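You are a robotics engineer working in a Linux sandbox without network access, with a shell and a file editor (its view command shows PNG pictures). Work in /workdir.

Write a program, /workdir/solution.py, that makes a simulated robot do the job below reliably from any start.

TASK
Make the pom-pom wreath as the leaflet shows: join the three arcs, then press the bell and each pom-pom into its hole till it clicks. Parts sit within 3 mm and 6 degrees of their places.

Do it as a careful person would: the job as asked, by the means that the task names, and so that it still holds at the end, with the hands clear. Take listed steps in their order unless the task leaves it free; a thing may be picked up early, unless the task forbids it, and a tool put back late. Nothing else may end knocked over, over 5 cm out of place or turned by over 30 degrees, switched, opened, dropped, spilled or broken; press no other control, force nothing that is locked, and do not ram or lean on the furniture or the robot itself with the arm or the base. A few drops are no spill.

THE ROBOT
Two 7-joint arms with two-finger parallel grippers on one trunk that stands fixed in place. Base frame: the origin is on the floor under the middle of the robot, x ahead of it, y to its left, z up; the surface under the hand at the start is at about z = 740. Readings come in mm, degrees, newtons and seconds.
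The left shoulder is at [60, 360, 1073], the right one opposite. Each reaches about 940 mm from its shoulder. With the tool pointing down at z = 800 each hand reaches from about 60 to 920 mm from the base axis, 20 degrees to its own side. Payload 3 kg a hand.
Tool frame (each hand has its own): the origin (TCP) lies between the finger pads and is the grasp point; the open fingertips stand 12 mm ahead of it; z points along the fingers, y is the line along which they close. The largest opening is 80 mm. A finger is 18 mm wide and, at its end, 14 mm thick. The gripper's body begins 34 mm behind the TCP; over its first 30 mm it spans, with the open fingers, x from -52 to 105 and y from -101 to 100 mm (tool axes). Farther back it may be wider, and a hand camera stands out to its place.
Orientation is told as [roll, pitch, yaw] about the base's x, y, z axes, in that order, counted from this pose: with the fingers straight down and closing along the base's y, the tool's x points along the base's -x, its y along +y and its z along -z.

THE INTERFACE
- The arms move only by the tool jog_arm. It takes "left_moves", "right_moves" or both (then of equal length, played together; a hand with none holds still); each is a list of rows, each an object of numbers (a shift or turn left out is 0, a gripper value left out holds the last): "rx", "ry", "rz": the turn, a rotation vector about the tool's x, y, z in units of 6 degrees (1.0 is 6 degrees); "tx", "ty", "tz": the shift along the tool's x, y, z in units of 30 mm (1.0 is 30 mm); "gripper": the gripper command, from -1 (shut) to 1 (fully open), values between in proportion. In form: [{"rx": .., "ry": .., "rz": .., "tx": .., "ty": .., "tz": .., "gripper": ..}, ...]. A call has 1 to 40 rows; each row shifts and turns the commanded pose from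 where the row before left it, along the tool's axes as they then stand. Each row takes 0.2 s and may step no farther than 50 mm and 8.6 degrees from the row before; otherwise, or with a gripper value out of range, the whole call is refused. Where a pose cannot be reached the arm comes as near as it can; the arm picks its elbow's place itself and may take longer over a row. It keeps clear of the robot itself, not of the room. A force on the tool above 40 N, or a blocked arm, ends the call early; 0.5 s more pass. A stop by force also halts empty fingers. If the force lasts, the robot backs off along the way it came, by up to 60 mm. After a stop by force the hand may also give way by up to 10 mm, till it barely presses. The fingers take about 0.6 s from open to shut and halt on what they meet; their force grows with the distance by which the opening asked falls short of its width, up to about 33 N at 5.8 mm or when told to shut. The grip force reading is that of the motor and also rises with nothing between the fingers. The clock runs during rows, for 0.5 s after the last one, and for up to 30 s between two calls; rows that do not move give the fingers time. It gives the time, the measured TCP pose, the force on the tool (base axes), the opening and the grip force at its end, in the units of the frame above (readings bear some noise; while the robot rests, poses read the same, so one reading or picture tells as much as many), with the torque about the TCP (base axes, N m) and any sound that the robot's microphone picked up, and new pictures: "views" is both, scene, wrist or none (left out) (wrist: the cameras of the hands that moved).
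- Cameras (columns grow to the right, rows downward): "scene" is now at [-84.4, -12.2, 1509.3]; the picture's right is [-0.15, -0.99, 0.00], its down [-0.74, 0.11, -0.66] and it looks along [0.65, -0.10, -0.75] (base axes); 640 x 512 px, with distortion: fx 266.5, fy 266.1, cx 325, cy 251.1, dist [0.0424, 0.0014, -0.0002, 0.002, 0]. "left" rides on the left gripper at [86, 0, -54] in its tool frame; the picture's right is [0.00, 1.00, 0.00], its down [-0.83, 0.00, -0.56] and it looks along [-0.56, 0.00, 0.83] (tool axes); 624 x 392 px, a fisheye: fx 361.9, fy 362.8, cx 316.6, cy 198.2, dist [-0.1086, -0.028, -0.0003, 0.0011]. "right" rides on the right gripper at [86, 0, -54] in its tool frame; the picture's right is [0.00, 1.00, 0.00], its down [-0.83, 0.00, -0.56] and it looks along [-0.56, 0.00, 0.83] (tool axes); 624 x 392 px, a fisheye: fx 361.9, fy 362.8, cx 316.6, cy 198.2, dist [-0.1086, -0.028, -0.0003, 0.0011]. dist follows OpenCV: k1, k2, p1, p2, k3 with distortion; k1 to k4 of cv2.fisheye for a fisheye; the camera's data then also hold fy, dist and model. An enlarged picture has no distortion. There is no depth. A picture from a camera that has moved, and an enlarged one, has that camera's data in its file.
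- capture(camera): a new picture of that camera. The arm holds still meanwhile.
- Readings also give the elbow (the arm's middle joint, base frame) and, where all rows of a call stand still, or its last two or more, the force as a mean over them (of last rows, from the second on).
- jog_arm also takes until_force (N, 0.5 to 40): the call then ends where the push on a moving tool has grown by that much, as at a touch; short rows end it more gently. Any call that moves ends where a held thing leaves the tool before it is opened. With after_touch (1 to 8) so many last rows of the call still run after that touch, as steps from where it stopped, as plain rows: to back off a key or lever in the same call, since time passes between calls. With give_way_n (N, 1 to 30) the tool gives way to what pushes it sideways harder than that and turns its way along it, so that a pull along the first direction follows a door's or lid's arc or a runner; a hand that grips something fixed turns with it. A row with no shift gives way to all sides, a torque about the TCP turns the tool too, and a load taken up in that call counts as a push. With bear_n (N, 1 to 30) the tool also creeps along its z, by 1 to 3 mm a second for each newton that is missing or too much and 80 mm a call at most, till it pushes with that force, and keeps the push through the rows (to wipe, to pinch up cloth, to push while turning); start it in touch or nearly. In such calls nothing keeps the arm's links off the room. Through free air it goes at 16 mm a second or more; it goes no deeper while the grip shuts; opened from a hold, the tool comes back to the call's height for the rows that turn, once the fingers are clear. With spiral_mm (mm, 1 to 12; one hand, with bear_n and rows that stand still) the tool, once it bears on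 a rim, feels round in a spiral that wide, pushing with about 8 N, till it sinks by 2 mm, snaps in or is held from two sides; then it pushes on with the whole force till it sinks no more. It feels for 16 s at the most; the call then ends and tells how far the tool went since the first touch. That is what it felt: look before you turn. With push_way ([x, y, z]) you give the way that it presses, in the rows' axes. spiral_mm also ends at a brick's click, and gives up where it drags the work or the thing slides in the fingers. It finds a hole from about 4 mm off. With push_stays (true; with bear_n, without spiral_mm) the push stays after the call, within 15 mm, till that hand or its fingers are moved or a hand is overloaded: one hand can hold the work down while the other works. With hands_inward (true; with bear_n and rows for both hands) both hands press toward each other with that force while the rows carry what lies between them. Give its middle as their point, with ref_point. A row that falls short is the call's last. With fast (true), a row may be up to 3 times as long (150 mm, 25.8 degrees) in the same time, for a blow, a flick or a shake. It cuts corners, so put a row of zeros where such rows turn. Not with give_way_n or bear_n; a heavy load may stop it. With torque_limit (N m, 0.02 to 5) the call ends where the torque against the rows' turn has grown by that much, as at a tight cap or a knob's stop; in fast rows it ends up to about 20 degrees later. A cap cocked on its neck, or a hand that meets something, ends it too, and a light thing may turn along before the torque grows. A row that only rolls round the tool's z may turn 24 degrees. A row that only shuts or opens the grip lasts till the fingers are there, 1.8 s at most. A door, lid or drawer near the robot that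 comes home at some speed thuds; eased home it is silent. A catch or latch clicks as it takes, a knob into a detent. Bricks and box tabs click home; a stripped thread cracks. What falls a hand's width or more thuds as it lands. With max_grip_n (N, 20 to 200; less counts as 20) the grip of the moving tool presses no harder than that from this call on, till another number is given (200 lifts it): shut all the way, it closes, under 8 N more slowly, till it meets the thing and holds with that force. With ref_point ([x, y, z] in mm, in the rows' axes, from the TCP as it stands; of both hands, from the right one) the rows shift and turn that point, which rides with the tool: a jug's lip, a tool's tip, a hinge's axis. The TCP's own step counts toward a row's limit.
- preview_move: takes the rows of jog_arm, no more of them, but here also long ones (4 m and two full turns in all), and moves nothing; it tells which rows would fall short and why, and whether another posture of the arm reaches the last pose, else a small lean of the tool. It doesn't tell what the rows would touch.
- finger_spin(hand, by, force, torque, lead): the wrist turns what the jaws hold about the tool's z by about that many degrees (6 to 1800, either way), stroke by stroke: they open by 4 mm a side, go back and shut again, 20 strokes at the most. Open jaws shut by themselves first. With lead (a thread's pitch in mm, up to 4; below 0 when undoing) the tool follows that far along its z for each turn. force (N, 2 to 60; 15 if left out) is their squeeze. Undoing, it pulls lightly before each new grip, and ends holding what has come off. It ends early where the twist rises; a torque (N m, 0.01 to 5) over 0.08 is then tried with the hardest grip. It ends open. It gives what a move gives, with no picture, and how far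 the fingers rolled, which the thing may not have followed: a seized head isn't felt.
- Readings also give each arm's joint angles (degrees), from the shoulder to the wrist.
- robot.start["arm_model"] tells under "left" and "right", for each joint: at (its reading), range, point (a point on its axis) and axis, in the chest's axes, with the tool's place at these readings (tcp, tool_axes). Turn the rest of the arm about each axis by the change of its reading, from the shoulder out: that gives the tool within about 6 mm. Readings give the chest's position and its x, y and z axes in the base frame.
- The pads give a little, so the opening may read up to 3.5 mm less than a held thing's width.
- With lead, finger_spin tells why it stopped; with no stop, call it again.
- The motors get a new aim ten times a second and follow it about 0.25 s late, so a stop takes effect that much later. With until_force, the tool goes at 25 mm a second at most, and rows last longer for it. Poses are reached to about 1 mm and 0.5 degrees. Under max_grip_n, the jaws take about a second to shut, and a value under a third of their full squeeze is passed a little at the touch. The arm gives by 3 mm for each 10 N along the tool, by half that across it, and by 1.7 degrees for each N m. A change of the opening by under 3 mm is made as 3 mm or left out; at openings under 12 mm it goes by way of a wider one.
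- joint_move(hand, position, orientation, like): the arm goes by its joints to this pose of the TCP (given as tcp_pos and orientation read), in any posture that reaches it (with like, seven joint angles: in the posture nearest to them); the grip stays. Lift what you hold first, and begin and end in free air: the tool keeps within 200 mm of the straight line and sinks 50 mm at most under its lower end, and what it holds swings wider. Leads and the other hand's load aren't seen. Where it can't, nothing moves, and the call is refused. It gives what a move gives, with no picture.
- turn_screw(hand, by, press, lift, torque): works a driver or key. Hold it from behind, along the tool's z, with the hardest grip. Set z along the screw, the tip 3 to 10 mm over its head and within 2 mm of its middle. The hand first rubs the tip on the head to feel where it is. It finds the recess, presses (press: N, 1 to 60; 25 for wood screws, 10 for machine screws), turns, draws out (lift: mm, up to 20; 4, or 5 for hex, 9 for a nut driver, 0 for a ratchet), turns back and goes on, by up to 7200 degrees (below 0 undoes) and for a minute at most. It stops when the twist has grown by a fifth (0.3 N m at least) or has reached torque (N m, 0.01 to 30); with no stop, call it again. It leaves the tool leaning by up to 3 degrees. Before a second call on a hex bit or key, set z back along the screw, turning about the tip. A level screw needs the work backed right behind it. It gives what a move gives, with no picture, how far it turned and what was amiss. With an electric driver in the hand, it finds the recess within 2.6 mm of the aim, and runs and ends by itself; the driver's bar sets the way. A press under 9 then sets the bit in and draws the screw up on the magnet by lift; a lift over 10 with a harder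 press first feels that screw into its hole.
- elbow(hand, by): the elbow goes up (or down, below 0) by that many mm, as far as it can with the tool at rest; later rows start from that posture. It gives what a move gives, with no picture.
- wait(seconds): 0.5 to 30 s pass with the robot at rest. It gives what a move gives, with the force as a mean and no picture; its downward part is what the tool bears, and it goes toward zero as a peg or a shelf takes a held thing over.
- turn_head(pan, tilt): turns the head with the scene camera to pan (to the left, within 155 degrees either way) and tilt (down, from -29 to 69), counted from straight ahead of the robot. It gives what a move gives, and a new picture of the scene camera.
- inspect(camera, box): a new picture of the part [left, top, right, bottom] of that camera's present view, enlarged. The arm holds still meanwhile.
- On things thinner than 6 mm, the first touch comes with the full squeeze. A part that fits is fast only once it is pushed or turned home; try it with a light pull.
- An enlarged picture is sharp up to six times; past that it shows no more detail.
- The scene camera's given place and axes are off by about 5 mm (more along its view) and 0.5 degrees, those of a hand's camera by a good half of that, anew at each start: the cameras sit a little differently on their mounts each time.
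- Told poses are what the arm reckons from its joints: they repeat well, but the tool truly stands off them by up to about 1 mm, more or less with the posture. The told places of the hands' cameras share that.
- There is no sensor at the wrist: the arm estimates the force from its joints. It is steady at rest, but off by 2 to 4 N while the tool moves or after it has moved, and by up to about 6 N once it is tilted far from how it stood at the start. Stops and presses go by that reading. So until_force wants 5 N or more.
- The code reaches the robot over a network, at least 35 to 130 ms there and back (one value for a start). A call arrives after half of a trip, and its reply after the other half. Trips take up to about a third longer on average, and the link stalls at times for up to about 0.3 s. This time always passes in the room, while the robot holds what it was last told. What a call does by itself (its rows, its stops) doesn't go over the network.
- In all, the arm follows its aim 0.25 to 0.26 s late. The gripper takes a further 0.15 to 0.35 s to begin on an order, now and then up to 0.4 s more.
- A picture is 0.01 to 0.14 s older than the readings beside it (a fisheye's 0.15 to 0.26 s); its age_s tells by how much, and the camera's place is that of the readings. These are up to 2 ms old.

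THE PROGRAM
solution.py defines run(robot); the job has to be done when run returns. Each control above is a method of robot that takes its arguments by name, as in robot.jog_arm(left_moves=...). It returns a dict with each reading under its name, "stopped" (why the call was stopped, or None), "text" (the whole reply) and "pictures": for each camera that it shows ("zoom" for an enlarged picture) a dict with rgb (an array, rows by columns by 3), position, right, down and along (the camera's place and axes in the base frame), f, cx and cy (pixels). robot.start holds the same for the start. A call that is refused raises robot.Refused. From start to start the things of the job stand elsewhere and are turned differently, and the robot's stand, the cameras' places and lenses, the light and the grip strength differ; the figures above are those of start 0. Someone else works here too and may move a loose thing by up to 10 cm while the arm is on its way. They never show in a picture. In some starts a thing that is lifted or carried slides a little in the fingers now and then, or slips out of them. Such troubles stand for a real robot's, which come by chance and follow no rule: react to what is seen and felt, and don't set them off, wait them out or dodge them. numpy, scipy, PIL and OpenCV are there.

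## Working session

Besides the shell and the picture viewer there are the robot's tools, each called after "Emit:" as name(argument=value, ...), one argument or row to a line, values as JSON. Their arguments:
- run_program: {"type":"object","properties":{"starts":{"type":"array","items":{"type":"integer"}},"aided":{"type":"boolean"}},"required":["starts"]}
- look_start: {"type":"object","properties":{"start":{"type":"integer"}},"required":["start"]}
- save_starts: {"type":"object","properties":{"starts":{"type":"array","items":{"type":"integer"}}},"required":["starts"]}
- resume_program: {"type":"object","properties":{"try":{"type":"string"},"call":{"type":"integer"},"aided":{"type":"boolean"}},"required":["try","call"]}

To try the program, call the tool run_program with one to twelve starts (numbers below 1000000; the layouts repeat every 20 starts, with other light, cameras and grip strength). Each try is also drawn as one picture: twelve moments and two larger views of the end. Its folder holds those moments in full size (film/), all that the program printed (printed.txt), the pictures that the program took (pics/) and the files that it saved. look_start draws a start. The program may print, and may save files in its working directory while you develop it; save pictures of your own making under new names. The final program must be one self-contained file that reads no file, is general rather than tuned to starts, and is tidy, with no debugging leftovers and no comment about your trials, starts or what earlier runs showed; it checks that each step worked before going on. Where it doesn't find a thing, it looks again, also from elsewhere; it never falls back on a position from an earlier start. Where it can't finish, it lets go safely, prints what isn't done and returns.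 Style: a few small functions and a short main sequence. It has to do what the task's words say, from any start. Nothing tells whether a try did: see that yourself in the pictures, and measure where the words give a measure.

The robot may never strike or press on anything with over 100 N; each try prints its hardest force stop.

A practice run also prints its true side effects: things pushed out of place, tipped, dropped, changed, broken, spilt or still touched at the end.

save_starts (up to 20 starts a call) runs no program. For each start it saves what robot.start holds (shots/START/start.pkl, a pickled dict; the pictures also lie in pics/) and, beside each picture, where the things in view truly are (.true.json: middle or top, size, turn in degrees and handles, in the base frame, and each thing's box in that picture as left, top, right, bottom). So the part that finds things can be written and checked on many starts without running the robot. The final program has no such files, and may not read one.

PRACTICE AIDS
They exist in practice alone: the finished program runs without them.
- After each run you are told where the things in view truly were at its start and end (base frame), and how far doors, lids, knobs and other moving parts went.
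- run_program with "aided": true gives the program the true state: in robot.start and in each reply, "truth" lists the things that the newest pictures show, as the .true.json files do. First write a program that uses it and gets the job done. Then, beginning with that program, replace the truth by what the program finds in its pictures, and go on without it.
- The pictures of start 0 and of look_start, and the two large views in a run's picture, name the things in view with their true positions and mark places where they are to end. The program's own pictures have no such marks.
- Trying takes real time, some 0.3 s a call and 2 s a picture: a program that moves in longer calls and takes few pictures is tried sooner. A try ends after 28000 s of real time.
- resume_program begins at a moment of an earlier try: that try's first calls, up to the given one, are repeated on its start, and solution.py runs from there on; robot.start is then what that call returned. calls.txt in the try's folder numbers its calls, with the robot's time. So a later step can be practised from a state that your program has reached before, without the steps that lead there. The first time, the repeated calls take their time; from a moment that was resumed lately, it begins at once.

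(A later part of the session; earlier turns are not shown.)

```bash
cd /workdir && cat s4_rig.py s5_plan.py
```

```text
# ---------------------------------------------------------------- the robot

ROW_SHIFT, ROW_TURN, MOST_ROWS = 48.0, 8.2, 40
CAMERA_AT = np.array([86.0, 0.0, -54.0])
ELBOW_ON_TOP = [-23, -8, 0, 140, 45, 77, -135]  # the joint angles of a parked arm


def shoulder(hand):
    return np.array([60.0, 360.0 * SIDE[hand], 1073.0])


def lean_and_yaw(hand, pose):
    """The tool's lean as a rotation vector, its yaw, and the yaw at which the wrist is mid-range."""
    along = pose.axes[:, 2]
    axis = np.cross(along, UP)
    lean = axis / (np.linalg.norm(axis) + 1e-9) * np.degrees(np.arccos(np.clip(-along[2], -1, 1)))
    easiest = bearing(pose.at - shoulder(hand)) - 45 * SIDE[hand]
    yaw = bearing(-(turn(lean).T @ pose.axes)[:, 0])
    return lean, easiest + wrapped(yaw - easiest), easiest


def poses_between(hand, start, end, step=ROW_SHIFT):
    """Poses one row apart on a straight line; the yaw goes the way round that the wrist can."""
    (lean, yaw, _), (last_lean, last_yaw, _) = lean_and_yaw(hand, start), lean_and_yaw(hand, end)
    swing = np.linalg.norm(last_lean - lean)
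    angle = np.hypot(abs(last_yaw - yaw) + 0.4 * swing, swing)
    count = int(np.ceil(max(np.linalg.norm(end.at - start.at) / step, angle / ROW_TURN, 1)))
    return [Pose(start.at + share * (end.at - start.at),
                 turn(lean + share * (last_lean - lean)) @ tool_axes(yaw + share * (last_yaw - yaw)))
            for share in np.arange(1, count + 1) / count]


def row_between(start, end):
    spin = Rotation.from_matrix(start.axes.T @ end.axes).as_rotvec(degrees=True)
    return dict(zip(("tx", "ty", "tz", "rx", "ry", "rz"), map(float, [*start.to_tool(end.at) / 30, *spin / 6])))


def finger_corners(pose, opening):
    """The corners of boxes round the pad and the shank of each finger."""
    boxes = (((-2, 17), (-6, 15)), ((-2, 30), (-36, 0)))
    return [pose.to_base(np.array([[x, side * (opening / 2 + y), z] for x, y, z in product((-12, 12), *box)]))
            for side in (1, -1) for box in boxes]


class Rig:
    """Moves the hands, works the grips and takes pictures."""

    def __init__(self, robot):
        self.robot, self.state = robot, robot.start
        self.aim = {hand: self.pose(hand) for hand in HANDS}
        self.cameras = {hand: Camera() for hand in HANDS}
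        self.load = dict.fromkeys(HANDS)
        self.sounds = ""

    def pose(self, hand):
        angles = Rotation.from_euler("xyz", self.state[hand + "_orientation"], degrees=True)
        return Pose(np.array(self.state[hand + "_tcp_pos"], float), angles.as_matrix() @ tool_axes(0))

    def opening(self, hand):
        return self.state[hand + "_grip_width"]

    def push(self, hand):
        return self.state[hand + "_ft_force"][2]

    def strayed(self, hand):
        """How far the upper arm is rolled; the elbow wanders as the arm works."""
        return abs(self.state[hand + "_joint angles"][2])

    def unwind(self, hand):
        with suppress(self.robot.Refused):
            self.state = self.robot.joint_move(hand=hand, position=self.state[hand + "_tcp_pos"],
                                               orientation=self.state[hand + "_orientation"], like=ELBOW_ON_TOP)
            self.aim[hand] = self.pose(hand)

    def jog(self, rows, **options):
        try:
            self.state = self.robot.jog_arm(**{hand + "_moves": moves for hand, moves in rows.items()}, **options)
        except self.robot.Refused as refusal:
            self.aim.update({hand: self.pose(hand) for hand in rows})
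            raise Setback(f"a move was refused: {refusal}") from None
        self.sounds += "".join(line for line in self.state["text"].splitlines() if line.startswith("heard"))
        if self.state["stopped"]:
            self.aim.update({hand: self.pose(hand) for hand in rows})
        return not self.state["stopped"]

    def try_move(self, paths, opening=None, rest=0, step=ROW_SHIFT, **options):
        """Take each hand through its poses; tells whether they got there without a stop."""
        rows = {}
        for hand, path in paths.items():
            poses = [self.aim[hand]]
            for goal in path:
                poses += poses_between(hand, poses[-1], goal, step)
            rows[hand] = [row_between(*pair) for pair in zip(poses, poses[1:])]
            self.aim[hand] = poses[-1]
        for hand, width in (opening or {}).items():
            rows[hand][0]["gripper"] = width / 40 - 1
        count = max(map(len, rows.values())) + rest
        rows = {hand: moves + [{}] * (count - len(moves)) for hand, moves in rows.items()}
        return all(self.jog({hand: moves[first:first + MOST_ROWS] for hand, moves in rows.items()}, **options)
                   for first in range(0, count, MOST_ROWS))

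    def move(self, paths, **options):
        if not self.try_move(paths, **options):
            raise Setback(f"the arm was stopped: {self.state['stopped']}")
        for hand in paths:
            if np.linalg.norm(self.pose(hand).at - self.aim[hand].at) > 20:
                self.aim[hand] = self.pose(hand)
                raise Setback(f"the {hand} hand fell short")

    def grip(self, hand, opening):
        """Open or shut the fingers; gives the opening that they came to."""
        self.jog({hand: [{"gripper": opening / 40 - 1}]})
        return self.opening(hand)

    def look(self, *hands):
        """Let hands come to rest in free air and take a picture from each."""
        self.jog({hand: [{}] * 2 for hand in hands}, views="wrist")
        self.aim.update({hand: self.pose(hand) for hand in hands})
        return [View(self.state["pictures"][hand], self.cameras[hand],
                     finger_corners(self.pose(hand), self.opening(hand))) for hand in hands]


# ---------------------------------------------------------------- planning

MARGINS = (-np.inf, -10, 2, 4, 6, 8, 11)
RING_ROOM = 150.0  # kept free of loose things round the ring's middle


def lattice(step, *spans):
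    ticks = [np.linspace(low, high, int(np.ceil((high - low) / step)) + 1) for low, high in spans]
    return np.stack(np.meshgrid(*ticks), -1).reshape(-1, 3)


# Points of the hand in its tool frame: the body, its rear, the camera and the wrist.
BODY = np.vstack([lattice(10, (-20, 20), (-101, 101), (-34, -34)), lattice(32, (-32, 32), (-101, 101), (-108, -50)),
                  lattice(12, (-52, -30), (-16, 16), (-45, -45)), lattice(12, (75, 111), (-13, 13), (-48, -48)),
                  lattice(40, (-52, 111), (-16, 16), (-82, -82)), 90 * heading(np.arange(0, 360, 20)) - 110 * UP])


@cache
def hand_points(opening):
    """The hand, with all the space that its fingers sweep as they shut."""
    half = opening / 2
    return np.vstack([BODY, lattice(5, (-9, 9), (-half - 14, half + 14), (12, 12)),
                      lattice(10, (-10, 10), (-half - 19, half + 19), (-12, -12)),
                      lattice(10, (-10, 10), (-half - 26, half + 26), (-22, -22))])


class Room:
    """Tells how near the hand comes to the things on the table."""

    def __init__(self, scene, without=()):
        def roof(heights, margin):
            raised = np.where(heights > TABLE, heights, 0).astype(np.float32)
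            return cv2.dilate(raised, disc(margin / CELL)) + 0.7 * margin

        heights = scene.heights(without)
        least = replace(scene, fixed=cv2.erode(scene.fixed, disc(-MARGINS[1] / CELL))).heights(without)
        self.roofs = np.array([roof(least, 0)] + [roof(heights, margin) for margin in MARGINS[2:]])

    def margin(self, poses, points):
        """Below zero, the hand fits only if the foreign things are that much smaller than guessed."""
        points = np.vstack([pose.to_base(points) for pose in poses])
        if points[:, 2].min() < TABLE + 1.5:
            return MARGINS[0]
        return MARGINS[(height_at(self.roofs, points) < points[:, 2]).all(1).sum()]


def strain(hand, pose):
    """How awkward a pose is for an arm; infinite where it is out of reach."""
    reach = level_distance(pose.backed(200).at, shoulder(hand))
    _, yaw, easiest = lean_and_yaw(hand, pose)
    if not 330 < reach < 775 or abs(yaw - easiest) > 160 or pose.at[1] * SIDE[hand] < -200:
        return np.inf
    return ((reach - 520) / 170) ** 2 + ((yaw - easiest) / 110) ** 2


@dataclass
class Plan:
    """Poses that one hand is to take, with its fingers at that opening."""
    cost: float
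    poses: list
    opening: float
    least_margin: float = 2
    hand: str = None


def choose(room, plans, hands=HANDS):
    """The best of the plans that a hand has room to follow, or None."""
    rated = [replace(plan, hand=hand, cost=plan.cost + sum(strain(hand, pose) for pose in plan.poses))
             for plan in plans for hand in hands]
    best = Plan(np.inf, [], 0)
    for plan in sorted(rated, key=lambda plan: plan.cost):
        if plan.cost - MARGINS[-1] >= best.cost:
            break
        poses = [pose.backed(distance) for pose in plan.poses for distance in (0, 15, 40, 80)]
        margin = room.margin(poses, hand_points(plan.opening))
        if margin >= plan.least_margin and plan.cost - margin < best.cost:
            best = replace(plan, cost=plan.cost - margin)
    return best if best.poses else None


def peg_pinches(ball):
    """The fingers stand across the peg, just clear of its collar, with the camera at the peg's end."""
    rise = np.degrees(np.arcsin(ball.peg[2]))
    if ball.peg_is_sure and -13 < rise < 40:
        axes = tool_axes(bearing(ball.peg) + 180, rise if rise > 13 else 0)
        pose = Pose(ball.at + axes[:, 0] * (ball.radius + PEG + 1.5), axes).backed(2)
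        yield from (Plan(cost, [pose], opening) for cost, opening in ((0, 24), (2, 16)))


def ball_grips(ball):
    """Grips across the ball, best those that leave it easy to lay level; at need, from the peg's tip to its back."""
    peg = ball.peg if ball.peg_is_sure else np.zeros(3)
    for yaw, pitch, roll, back in product(range(0, 360, 10), (0, 12, -12, 25, -25), (0, 15, -15), (1, 7)):
        axes = tool_axes(yaw, pitch, roll)
        forward, across, down = peg @ axes
        cost = (abs(pitch) + 2 * abs(roll)) / 10 + back / 6
        if abs(across) < 0.72:
            levelling = np.degrees(np.arctan2(down, abs(forward))) * np.sign(forward)
            cost += 5 * abs(across) + max(-levelling - 15, levelling - 40, 0) / 5
            for extra, play in ((0, 11), (3, 6)):
                yield Plan(cost + extra, [Pose(ball.at, axes).backed(back)], 2 * ball.radius + play, MARGINS[1])
        elif abs(across) > 0.92:
            pose = Pose((ball.tip + ball.at - ball.radius * np.sign(across) * axes[:, 1]) / 2, axes).backed(back)
            yield Plan(cost + 10 + 60 * (1 - abs(across)), [pose], 2 * ball.radius + PEG + 10, MARGINS[1])


def ball_releases(held, spots):
    """Ways to put a ball, given in the tool frame, down with its peg level and open to a pinch."""
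    for (rank, spot), yaw, pitch in product(enumerate(spots), range(0, 360, 30), range(-20, 41, 5)):
        axes = tool_axes(yaw, pitch)
        pose = Pose(at_height(spot, TABLE + held.radius + 0.5) - axes @ held.at, axes)
        laid = held.moved_by(pose)
        rise = np.degrees(np.arcsin(laid.peg[2])) * held.peg_is_sure
        pinches = islice(peg_pinches(replace(laid, peg=heading(bearing(laid.peg)))), 1)
        yield Plan(rank + abs(rise) / 2 + abs(pitch) / 20, [pose] + [pinch.poses[0] for pinch in pinches],
                   2 * held.radius + 14)


def close_views(ball):
    """The sides from which a ball has been seen from near by."""
    return [unit(origin - point) for origin, point, weight in ball.sightings if weight > 2]


def ball_views(ball):
    """Poses to look at a ball from; best those from a side that it has not been seen from."""
    for yaw, pitch in product(range(0, 360, 30), (-10, 10, 25)):
        pose = Pose(ball.at, tool_axes(yaw, pitch)).backed(90)
        side = unit(pose.to_base(CAMERA_AT) - ball.at)
        yield Plan(12 * max([side @ other for other in close_views(ball)], default=0) + pitch / 15, [pose], 50)


def arc_grips(arc, goals, senses=(1, -1)):
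    """Grips across an arc, each with the pose that puts it at one of the goals."""
    places = [along for along in range(-42, 43, 7) if not arc.has_loop or abs(along - LOOP_ANGLE) > 14]
    for along, sense, goal in product(places, senses, goals):
        grip = Pose(at_height(arc.point(along), TABLE + 14), tool_axes(arc.angle + along + 90 * sense))
        release = goal.frame @ arc.frame.inverse() @ grip
        for cost, opening, shift in ((0, 62, 0), (2.5, 52, 0), (3, 62, -6), (3, 62, 6)):
            yield Plan(cost + abs(along) / 7, [grip.shifted(shift * grip.axes[:, 1]), release], opening)


def free_spots(scene, without, hand, near, room_wanted):
    """A few places on the bare table, off the ring's site, that are handy for that hand; best first."""
    points = table_plane(TABLE)
    free = depth_in((scene.heights(without) <= TABLE) & (level_distance(points, scene.site.centre) > RING_ROOM))
    reach = level_distance(points, shoulder(hand))
    cost = ((reach - 500) / 90) ** 2 + level_distance(points, near) / 150 + np.maximum(room_wanted - free, 0) / 3
    cost[(points[..., 1] * SIDE[hand] < -100) | (abs(points[..., 1]) > 520) | (free < room_wanted / 2)] = np.inf
    spots = []
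    while len(spots) < 4 and np.isfinite(cost.min()):
        spots.append(points[np.unravel_index(cost.argmin(), MAP_SHAPE)])
        cost[level_distance(points, spots[-1]) < 50] = np.inf
    if not spots:
        raise Setback("there is no free place on the table")
    return spots


def gap_to(arc, points):
    """About how far the nearest of the points lies outside an arc."""
    angles = np.clip(wrapped(bearing(points - arc.centre) - arc.angle), -55, 60)
    return level_distance(points, arc.point(angles)).min() - (OUTER - INNER) / 2


def choose_site(scene, hanger):
    """Where to build the ring: in easy reach of both hands, and with little to clear away."""
    clearance = depth_in((scene.fixed <= TABLE) & ~footprint(scene.blocks))

    def cost(site):
        reach = max(level_distance(site.centre, shoulder(hand)) for hand in HANDS)
        balls = sum(level_distance(ball.at, site.centre) < RING_ROOM + 20 for ball in scene.balls)
        plain = [arc.outline() for arc in scene.arcs if arc is not hanger]
        arcs = sum(gap_to(site, outline) < 30 for outline in plain)
        arcs += all(gap_to(Arc(site.centre, site.angle + 120), outline) < 30 for outline in plain)
        crowding = max(RING_ROOM + 10 - height_at(clearance, site.centre), 0)
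        return (max(reach - 540, 0) / 50) ** 2 + balls + 4 * arcs + crowding / 3 + abs(wrapped(site.angle - 30)) / 200

    sites = [Arc(np.array([x, y, ARC_TOP]), angle, has_loop=True)
             for x, y, angle in product(range(410, 620, 20), range(-100, 101, 20), range(30, 360, 60))]
    stay = replace(hanger)
    return min(sites + [stay] * bool(hanger.centre[0] > 400), key=lambda site: cost(site) - 3 * (site is stay))


def route(room, hand, start, goal, points):
    """Up, across at the lowest height that leaves room, and down."""
    for z in (860, 900, 950, 1000, 1050):
        rise, fall = (Pose(at_height(pose.at, max(z, pose.at[2])), pose.axes) for pose in (start, goal))
        if room.margin(poses_between(hand, rise, fall, 25), points) == MARGINS[-1]:
            break
    return [pose for pose in (rise, fall) if pose.at[2] > (start if pose is rise else goal).at[2] + 1] + [goal]


def insertions(held, ring, k):
    """Poses that seat a held ball in a hole, with the fingers shutting about along the ring's radius."""
    hole = ring.hole(k)
    for side, twist in product((90, -90), (0, 12, -12)):
        axes = tool_axes(bearing(hole - ring.centre) + side + twist)
        peg = axes @ held.peg
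        axes = turn(unit(np.cross(UP, peg) + 1e-9) * np.degrees(np.arccos(-peg[2]))) @ axes
        yield Plan(abs(twist) / 6, [Pose(hole - UP * SEAT_DEPTH - axes @ held.tip, axes)], 2 * held.radius + 10)
```

```bash
cd /workdir && cat s6_skills.py s7_main.py
```

```text
# ---------------------------------------------------------------- moving the hands and the things

SURVEY_POSES = ((450, 420, 0, 15), (700, 420, 0, 8), (700, 110, 0, 8), (450, 110, 0, 15),
                (560, 170, -90, 15), (560, 200, -180, 0))  # x, y, yaw and pitch of the left hand
SURVEY_ORDER = {"left": (0, 1, 2, 3, 4, 5), "right": (3, 2, 1, 0, 4, 5)}
MEETING_POINT, MEETING_LEAN = np.array([520.0, 0.0, 905.0]), 49.5
PRESS_FORCE, ARM_STIFFNESS = 31.0, 3.3
IN_HOLE = (-2.0, SEAT_DEPTH - 3.5)  # how far short of its seat a pressed peg may stand that is in its hole
PEG_LEAN = 2 * MEETING_LEAN - 90  # toward the taker's camera, which so sees the tip past the ball


def meeting_axes(hand):
    return tool_axes(-90 * SIDE[hand], -MEETING_LEAN)


def parked(hand):
    return Pose(np.array([470.0, 400.0 * SIDE[hand], 1020.0]), meeting_axes(hand))


def go(rig, scene, hand, goal, opening=None):
    """Travel over the things on the table, with what the hand holds."""
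    points = np.vstack([hand_points(80)] + [rig.load[hand]] * (rig.load[hand] is not None))
    path = route(Room(scene), hand, rig.aim[hand], goal, points)
    rig.move({hand: path}, opening=None if opening is None else {hand: opening})


def park(rig, scene, hand):
    if np.linalg.norm(rig.aim[hand].at - parked(hand).at) > 25:
        go(rig, scene, hand, parked(hand))
    if rig.strayed(hand) > 20:
        rig.unwind(hand)


def travel(rig, scene, hand, goal, opening=None):
    """Like go, once the other hand is out of the way."""
    park(rig, scene, OTHER[hand])
    if rig.strayed(hand) > 75 and rig.load[hand] is None:
        park(rig, scene, hand)
    go(rig, scene, hand, goal, opening)


def survey(rig, scene, sway):
    """Look over the whole table with both hands and map it; sway shifts the viewpoints."""
    views = []
    for step in range(len(SURVEY_POSES)):
        paths = {}
        for hand in HANDS:
            x, y, yaw, pitch = SURVEY_POSES[SURVEY_ORDER[hand][step]]
            paths[hand] = [Pose(np.array([x, y * SIDE[hand], 1040.0]) + sway, tool_axes(yaw * SIDE[hand], pitch))]
        rig.move(paths, opening=dict.fromkeys(HANDS, 0))
        views += rig.look(*HANDS)
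    rig.move({hand: [parked(hand)] for hand in HANDS})
    if scene.fixed is None:
        learn_greys(views)
        calibrate(views)
    map_table(views, scene)
    for ball in scene.balls:
        study_ball(ball, views, scene)


def look_at_ball(rig, scene, ball, hand, pose, opening):
    travel(rig, scene, hand, pose, opening)
    if not observe(ball, *rig.look(hand), scene, 30):
        scene.doubted.append(ball)
        raise Setback(f"the {NAME[ball.kind]} is not where it was seen")


def look_at_arc(rig, scene, arc, hand, pose, opening):
    travel(rig, scene, hand, pose, opening)
    frame, shown = fit_frame(*rig.look(hand), arc.frame, arc.count)
    if len(shown) < 3:
        raise Setback("an arc is not where it was seen")
    arc.set_frame(frame)


def close_in(rig, scene, thing, plans, hands=HANDS):
    """Hover over the best of the plans and look again, till the look bears it out; None if none does."""
    for _ in range(3):
        plan = choose(Room(scene, [thing]), plans(thing), hands)
        if plan is None:
            return None
        first = plan.poses[0]
        if isinstance(thing, Ball):
            look_at_ball(rig, scene, thing, plan.hand, Pose(thing.at, first.axes).backed(80), plan.opening)
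        else:
            look_at_arc(rig, scene, thing, plan.hand, first.backed(100), plan.opening)
        alike = [other for other in plans(thing) if other.poses[0].angle_to(first) < 32]
        if plan := choose(Room(scene, [thing]), alike, [plan.hand]):
            return plan
    return None


def grasp(rig, plan, thing, thinnest, thickest):
    """Go down to the plan's first pose, shut the fingers on a part of such a width, and lift it."""
    hand, pose = plan.hand, plan.poses[0]
    rig.move({hand: [pose.backed(36)]}, opening={hand: plan.opening})
    rig.move({hand: [pose]}, step=5, until_force=12)
    came_to = rig.grip(hand, 0)
    if not max(thinnest - 4, 2.5) < came_to < thickest + 2:
        rig.grip(hand, max(plan.opening, came_to + 8))
        raise Setback(f"the fingers shut to {came_to:.0f} mm, not to {thinnest:.0f}")
    pose = rig.pose(hand)
    rig.load[hand] = pose.to_tool(thing.outline() - 20 * UP)
    rig.move({hand: [rig.aim[hand].backed(12), rig.aim[hand].backed(12).shifted(30 * UP)]}, step=10)
    return pose


def let_go(rig, hand, opening):
    rig.grip(hand, opening)
    rig.load[hand] = None
    rig.move({hand: [rig.aim[hand].backed(40)]}, step=14)


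def put_down(rig, scene, hand, pose, opening):
    """Lower what the hand holds to that pose, or till it touches, and let go."""
    travel(rig, scene, hand, pose.shifted(28 * UP))
    rig.try_move({hand: [pose]}, step=4, until_force=7)
    let_go(rig, hand, opening)


def lay_ball_aside(rig, scene, ball):
    """Take a ball to a free place and lay it there with its peg level; tells whether there was room to."""
    plan = close_in(rig, scene, ball, ball_grips)
    if plan is None:
        return False
    hand = plan.hand
    held = ball.moved_by(plan.poses[0].inverse())
    release = choose(Room(scene, [ball]), ball_releases(held, free_spots(scene, [ball], hand, ball.at, 65)), [hand])
    if release is None:
        raise Setback("there is no room to put a ball down")
    grasp(rig, plan, ball, 2 * ball.radius, 2 * ball.radius + PEG)
    put_down(rig, scene, hand, release.poses[0], max(release.opening, rig.opening(hand) + 12))
    vars(ball).update(vars(held.moved_by(release.poses[0])))
    return True


def clear_balls(rig, scene, in_the_way):
    """Lay aside those of the balls in the way that can be got at; one may free the next."""
    waiting = [ball for ball in scene.balls if in_the_way(ball) and not scene.is_doubted(ball)]
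    for _ in range(2):
        waiting = [ball for ball in waiting if not lay_ball_aside(rig, scene, ball)]


def free_arc(rig, scene, arc, plans):
    """Clear the balls off an arc, and from beside it till the fingers have room; gives the best plan."""
    for gap in (3, 25, 55):
        clear_balls(rig, scene, lambda ball: min(gap_to(arc, at[None]) - r for at, r in ball.spheres()) < gap)
        if plan := choose(Room(scene, [arc]), plans(arc)):
            return plan
    return None


def lift_arc(rig, scene, arc, plans, hands=HANDS):
    """Gives the plan that was followed and the arc's frame in the tool's."""
    plan = close_in(rig, scene, arc, plans, hands)
    if plan is None:
        raise Setback("there is no room to take hold of an arc")
    held = grasp(rig, plan, arc, OUTER - INNER, OUTER - INNER + 1).inverse() @ arc.frame
    held.at[1] = np.copysign(HOLE_CIRCLE, held.at[1])
    return plan, held


def carry_arc(rig, scene, arc, goals):
    plans = partial(arc_grips, goals=goals)
    free_arc(rig, scene, arc, plans)
    plan, held = lift_arc(rig, scene, arc, plans)
    put_down(rig, scene, plan.hand, plan.poses[1].shifted(-0.5 * UP), 62)
    arc.set_frame(plan.poses[1] @ held)
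    look_at_arc(rig, scene, arc, plan.hand, plan.poses[1].backed(100), 62)


def lay_arc_aside(rig, scene, arc):
    spot = free_spots(scene, [], "left" if arc.point(0)[1] > 0 else "right", arc.point(0), 115)[0]
    carry_arc(rig, scene, arc, [Arc(at_height(spot, ARC_TOP) - 70 * heading(a), a) for a in range(0, 360, 45)])


def clear_arcs(rig, scene, place, but):
    """Move the loose arcs that lie on a place."""
    for arc in [arc for arc in scene.arcs if arc is not but and gap_to(place, arc.outline()) < 12]:
        lay_arc_aside(rig, scene, arc)


def clear_site(rig, scene):
    clear_balls(rig, scene, lambda ball: level_distance(ball.at, scene.site.centre) < RING_ROOM + 10)


# ---------------------------------------------------------------- the ring

def lay_hanger(rig, scene):
    """Step 1: the arc with the loop goes where there is room for the whole ring."""
    if len(scene.arcs) < 3:
        raise Setback("not all three arcs are in sight")
    hangers = [arc for arc in scene.arcs if arc.has_loop]
    scene.site = choose_site(scene, (hangers or scene.arcs)[0])
    if len(hangers) != 1:
        loops = np.vstack([arc.loop() for arc in scene.arcs])
        clear_balls(rig, scene, lambda ball: level_distance(ball.at, loops).min() < 35)
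        raise Setback("it is not clear which arc has the loop")
    hanger = hangers[0]
    clear_site(rig, scene)
    if level_distance(hanger.outline(), scene.site.outline()).max() > 1:
        clear_arcs(rig, scene, scene.site, hanger)
        carry_arc(rig, scene, hanger, [scene.site])
    scene.arcs.remove(hanger)
    scene.ring = scene.site = hanger


def look_at_ring(rig, scene, hand, axes, count):
    """Look down on the ring, fitted as that many arcs; gives its frame and the holes that show."""
    middle = replace(scene.ring, count=count).holes().mean(0)
    travel(rig, scene, hand, Pose(middle + 25 * axes[:, 0], axes).backed(135), 62)
    return fit_frame(*rig.look(hand), scene.ring.frame, count)


def lower_arc(rig, hand, pose):
    """Lower an arc into its joints; where it catches on one, feel round till it drops in."""
    rig.move({hand: [pose.shifted(15 * UP)]}, step=4)
    for radius in (1.5, 3.0, None):
        rig.try_move({hand: [pose.shifted(-2 * UP)]}, step=2, until_force=7)
        above = rig.pose(hand).at[2] - pose.at[2]
        if above < 2.5:
            return
        if radius:
            circle = [pose.shifted((above - 2) * UP + radius * heading(angle)) for angle in range(0, 361, 30)]
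            rig.move({hand: circle + [pose.shifted((above - 2) * UP)]})
    raise Setback("the arc caught on the joint")


def join_arc(rig, scene):
    """Steps 2 and 3: an arc's socket is lowered over the ring's tab."""
    if not scene.arcs:
        raise Setback("no loose arc is in sight")
    ring, place = scene.ring, scene.ring.next_arc()
    arc = min(scene.arcs, key=lambda arc: gap_to(place, arc.outline()))
    clear_site(rig, scene)
    clear_arcs(rig, scene, place, arc)
    plans = partial(arc_grips, goals=[place], senses=(1,))
    plan = free_arc(rig, scene, arc, plans)
    if plan is None:
        return lay_arc_aside(rig, scene, arc)
    hand = plan.hand
    frame, shown = look_at_ring(rig, scene, hand, plan.poses[1].axes, ring.count)
    if len(shown) < 3 * ring.count:
        raise Setback("the ring is not where it was")
    ring.set_frame(frame)
    goal = Pose(frame.at, frame.axes @ turn(UP * 120 * ring.count))
    _, held = lift_arc(rig, scene, arc, plans, [hand])
    travel(rig, scene, hand, (goal @ held.inverse()).shifted(25 * UP))
    frame, shown = fit_frame(*rig.look(hand), rig.pose(hand) @ held, 1, tilt_slack=0.5, height_slack=2.0)
    if len(shown) < 2:
        raise Setback("the arc has shifted in the fingers")
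    pose = goal @ frame.inverse() @ rig.pose(hand)
    lower_arc(rig, hand, pose)
    let_go(rig, hand, 62)
    frame, shown = look_at_ring(rig, scene, hand, pose.axes, ring.count + 1)
    if np.bincount(shown // 4, minlength=ring.count + 1).min() < 3:
        raise Setback("the arc does not sit in the ring")
    scene.arcs.remove(arc)
    ring.set_frame(frame)
    ring.count += 1


# ---------------------------------------------------------------- the bell and the pom-poms

def pinch_peg(rig, scene, ball):
    """Pick a ball up by its peg, laying it elsewhere first if need be; gives the hand and the ball in its frame."""
    for _ in range(8):
        if plan := close_in(rig, scene, ball, peg_pinches):
            held = ball.moved_by(grasp(rig, plan, ball, PEG_WIDTH, PEG_WIDTH).inverse())
            scene.balls.remove(ball)
            return plan.hand, replace(held, at=held.at * [1, 0, 1], peg=unit(held.peg * [1, 0, 0.4]))
        if not ball.peg_is_sure and len(close_views(ball)) < 3 and (plan := choose(Room(scene), ball_views(ball))):
            look_at_ball(rig, scene, ball, plan.hand, plan.poses[0], plan.opening)
        elif not lay_ball_aside(rig, scene, ball):
            clear_balls(rig, scene, lambda other: other is not ball and level_distance(other.at, ball.at) < 140)
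    raise Setback(f"the peg of a {NAME[ball.kind]} cannot be reached")


def hand_over(rig, scene, giver, held):
    """The other hand takes the ball from behind, along its peg; gives the ball in its tool frame."""
    taker = OTHER[giver]
    axes = meeting_axes(giver) @ turn(Y * np.degrees(np.arcsin(held.peg[2])))
    travel(rig, scene, giver, Pose(MEETING_POINT - axes @ held.at, axes))
    rig.move({taker: [Pose(MEETING_POINT, meeting_axes(taker)).backed(75)]}, opening={taker: 66})
    view, = rig.look(taker)
    ball = held.moved_by(rig.pose(giver))
    seen = sight_ball(view, ball, 12)
    pose = Pose(ball.at if seen is None else seen, meeting_axes(taker))
    rig.move({taker: [pose.backed(30), pose]}, step=15)
    if abs(rig.grip(taker, 0) - 2 * ball.radius + 1) > 3:
        rig.grip(taker, 66)
        raise Setback(f"the other hand did not get hold of the {NAME[ball.kind]}")
    rig.load[taker] = lattice(64, *[(-32, 32)] * 3)
    let_go(rig, giver, 26)
    rig.move({giver: [rig.aim[giver].backed(40), parked(giver)]})
    return taker, Ball(ball.kind, 0.5 * UP, turn(Y * PEG_LEAN) @ UP, True)


def seat_pose(scene, hand, held, k, like=None):
    plans = [plan for plan in insertions(held, scene.ring, k) if like is None or plan.poses[0].angle_to(like) < 60]
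    plan = choose(Room(scene), plans, [hand])
    if plan is None:
        raise Setback("there is no room over the hole")
    return plan.poses[0]


def measure_peg(rig, scene, hand, held, axes):
    """Look at the held ball's peg against the bare table inside the ring; gives the ball as it sits."""
    sight = unit(axes @ (held.tip - CAMERA_AT))
    tip = at_height(scene.ring.centre + 25 * sight, TABLE) + sight * 85 / sight[2]
    travel(rig, scene, hand, Pose(tip - axes @ held.tip, axes))
    view, = rig.look(hand)
    tip = find_tip(view, held.moved_by(rig.pose(hand)))
    if tip is None:
        raise Setback("the peg does not show")
    return replace(held, at=held.at + rig.pose(hand).to_tool(tip) - held.tip)


def find_hole(rig, scene, hand, pose, k):
    rig.move({hand: [pose.shifted(65 * UP - 35 * pose.axes[:, 0])]})
    frame, shown = fit_frame(*rig.look(hand), scene.ring.frame, 3)
    if not len(shown) or level_distance(frame.to_base(ARC_FRAME_HOLES[shown]), scene.ring.hole(k)).min() > 15:
        raise Setback("the hole is not where it should be")
    scene.ring.set_frame(frame)


def press(rig, hand, seat):
    """Push the peg down till it clicks or the force is reached; tells whether it clicked."""
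    height = rig.pose(hand).at[2] - seat.at[2]
    height, rig.sounds = min(height - 3, SEAT_DEPTH - 7), ""
    for _ in range(6):
        reached = rig.try_move({hand: [seat.shifted(height * UP)]}, step=2, rest=1)
        missing = PRESS_FORCE - rig.push(hand)
        if "snap" in rig.sounds or missing < 3 or not reached:
            break
        height -= min(missing / ARM_STIFFNESS, 6)
    return "snap" in rig.sounds


def insert(rig, hand, seat, held):
    """Set the peg on the hole and press; gives whether it clicked, and how far short of its seat it stands."""
    rig.move({hand: [seat.shifted(30 * UP), seat.shifted((SEAT_DEPTH + 5) * UP)]}, step=15, rest=1)
    rig.aim[hand] = rig.pose(hand)
    for tries_left in (2, 1, 0):
        clicked = press(rig, hand, seat)
        short = rig.pose(hand).at[2] - seat.at[2]
        rig.try_move({hand: [rig.pose(hand)]})
        if clicked or not tries_left or not IN_HOLE[0] < short < IN_HOLE[1]:
            return clicked, short
        rig.grip(hand, 2 * held.radius + 6)  # a peg that jams rights itself once it is let go
        rig.grip(hand, 0)


def fit_ball(rig, scene, kind, k):
    """Steps 4 to 7: fetch a ball of that kind and press it into hole k."""
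    clear_site(rig, scene)
    balls = scene.likely(kind)
    if not balls:
        raise Setback(f"no loose {NAME[kind]} is in sight")
    ball = min(balls, key=lambda ball: (choose(Room(scene, [ball]), peg_pinches(ball)) is None, not ball.peg_is_sure))
    hand, held = hand_over(rig, scene, *pinch_peg(rig, scene, ball))
    seat = seat_pose(scene, hand, held, k)
    for guess in (0 * X, 0 * X, 2 * X, -2 * X, 2 * Y, -2 * Y):
        held = measure_peg(rig, scene, hand, held, seat.axes)
        find_hole(rig, scene, hand, seat_pose(scene, hand, held, k, seat), k)
        seat = seat_pose(scene, hand, held, k, seat)
        clicked, short = insert(rig, hand, seat.shifted(seat.axes @ guess), held)
        if clicked or IN_HOLE[0] < short < IN_HOLE[1]:
            scene.filled[k] = kind
            scene.unclicked += [k] * (not clicked)
            return let_go(rig, hand, 2 * held.radius + 10)
        rig.move({hand: [rig.aim[hand].shifted(30 * UP)]}, step=10)
        if abs(short - SEAT_DEPTH) < 6:  # it stood on the wood, which tells how far the peg sticks out
            sight = unit(held.tip - CAMERA_AT)
            held.at = held.at + sight * (SEAT_DEPTH - short) / (seat.axes @ sight)[2]
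    raise Setback("the peg does not find the hole")


# ---------------------------------------------------------------- the job

MOST_SETBACKS = 24


def open_holes(scene):
    return [(kind, k) for kind, holes in LEAFLET for k in holes if k not in scene.filled]


def assemble(rig, scene):
    """Carry on with the leaflet's steps from wherever the work stands."""
    if scene.ring is None:
        lay_hanger(rig, scene)
    while scene.ring.count < 3:
        join_arc(rig, scene)
    for kind, k in open_holes(scene):
        fit_ball(rig, scene, kind, k)


def stand_clear(rig, scene):
    """Draw the hands back, lay down whatever they still hold, and park them."""
    if scene.fixed is None:
        return
    for hand in HANDS:
        if rig.pose(hand).at[2] < 950:
            rig.try_move({hand: [rig.aim[hand].backed(50)]}, step=15)
        if rig.opening(hand) < 2.5:
            rig.load[hand] = None
    for hand in sorted(HANDS, key=lambda hand: rig.load[hand] is not None):
        if rig.load[hand] is not None:
            spot = free_spots(scene, [], hand, rig.pose(hand).at, abs(rig.load[hand]).max() + 25)[0]
            put_down(rig, scene, hand, Pose(at_height(spot, TABLE + 14), tool_axes(-45 * SIDE[hand])), 70)
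        park(rig, scene, hand)


def report(scene):
    undone = ["the arcs are not all joined"] * (scene.ring is None or scene.ring.count < 3)
    undone += [f"hole {k} lacks its {NAME[kind]}" for kind, k in open_holes(scene)]
    undone += [f"the {NAME[scene.filled[k]]} in hole {k} did not click" for k in scene.unclicked]
    print("Not done: " + "; ".join(undone) + "." if undone else "The wreath is made.")


def run(robot):
    rig, scene = Rig(robot), Scene()
    for setbacks in range(MOST_SETBACKS):
        try:
            stand_clear(rig, scene)
            if not open_holes(scene):
                break
            survey(rig, scene, 35 * heading(140.0 * setbacks) * (setbacks > 0))
            assemble(rig, scene)
        except Setback as setback:
            print(f"Setback: {setback}.")
    else:
        with suppress(Setback):
            stand_clear(rig, scene)
    report(scene)
```

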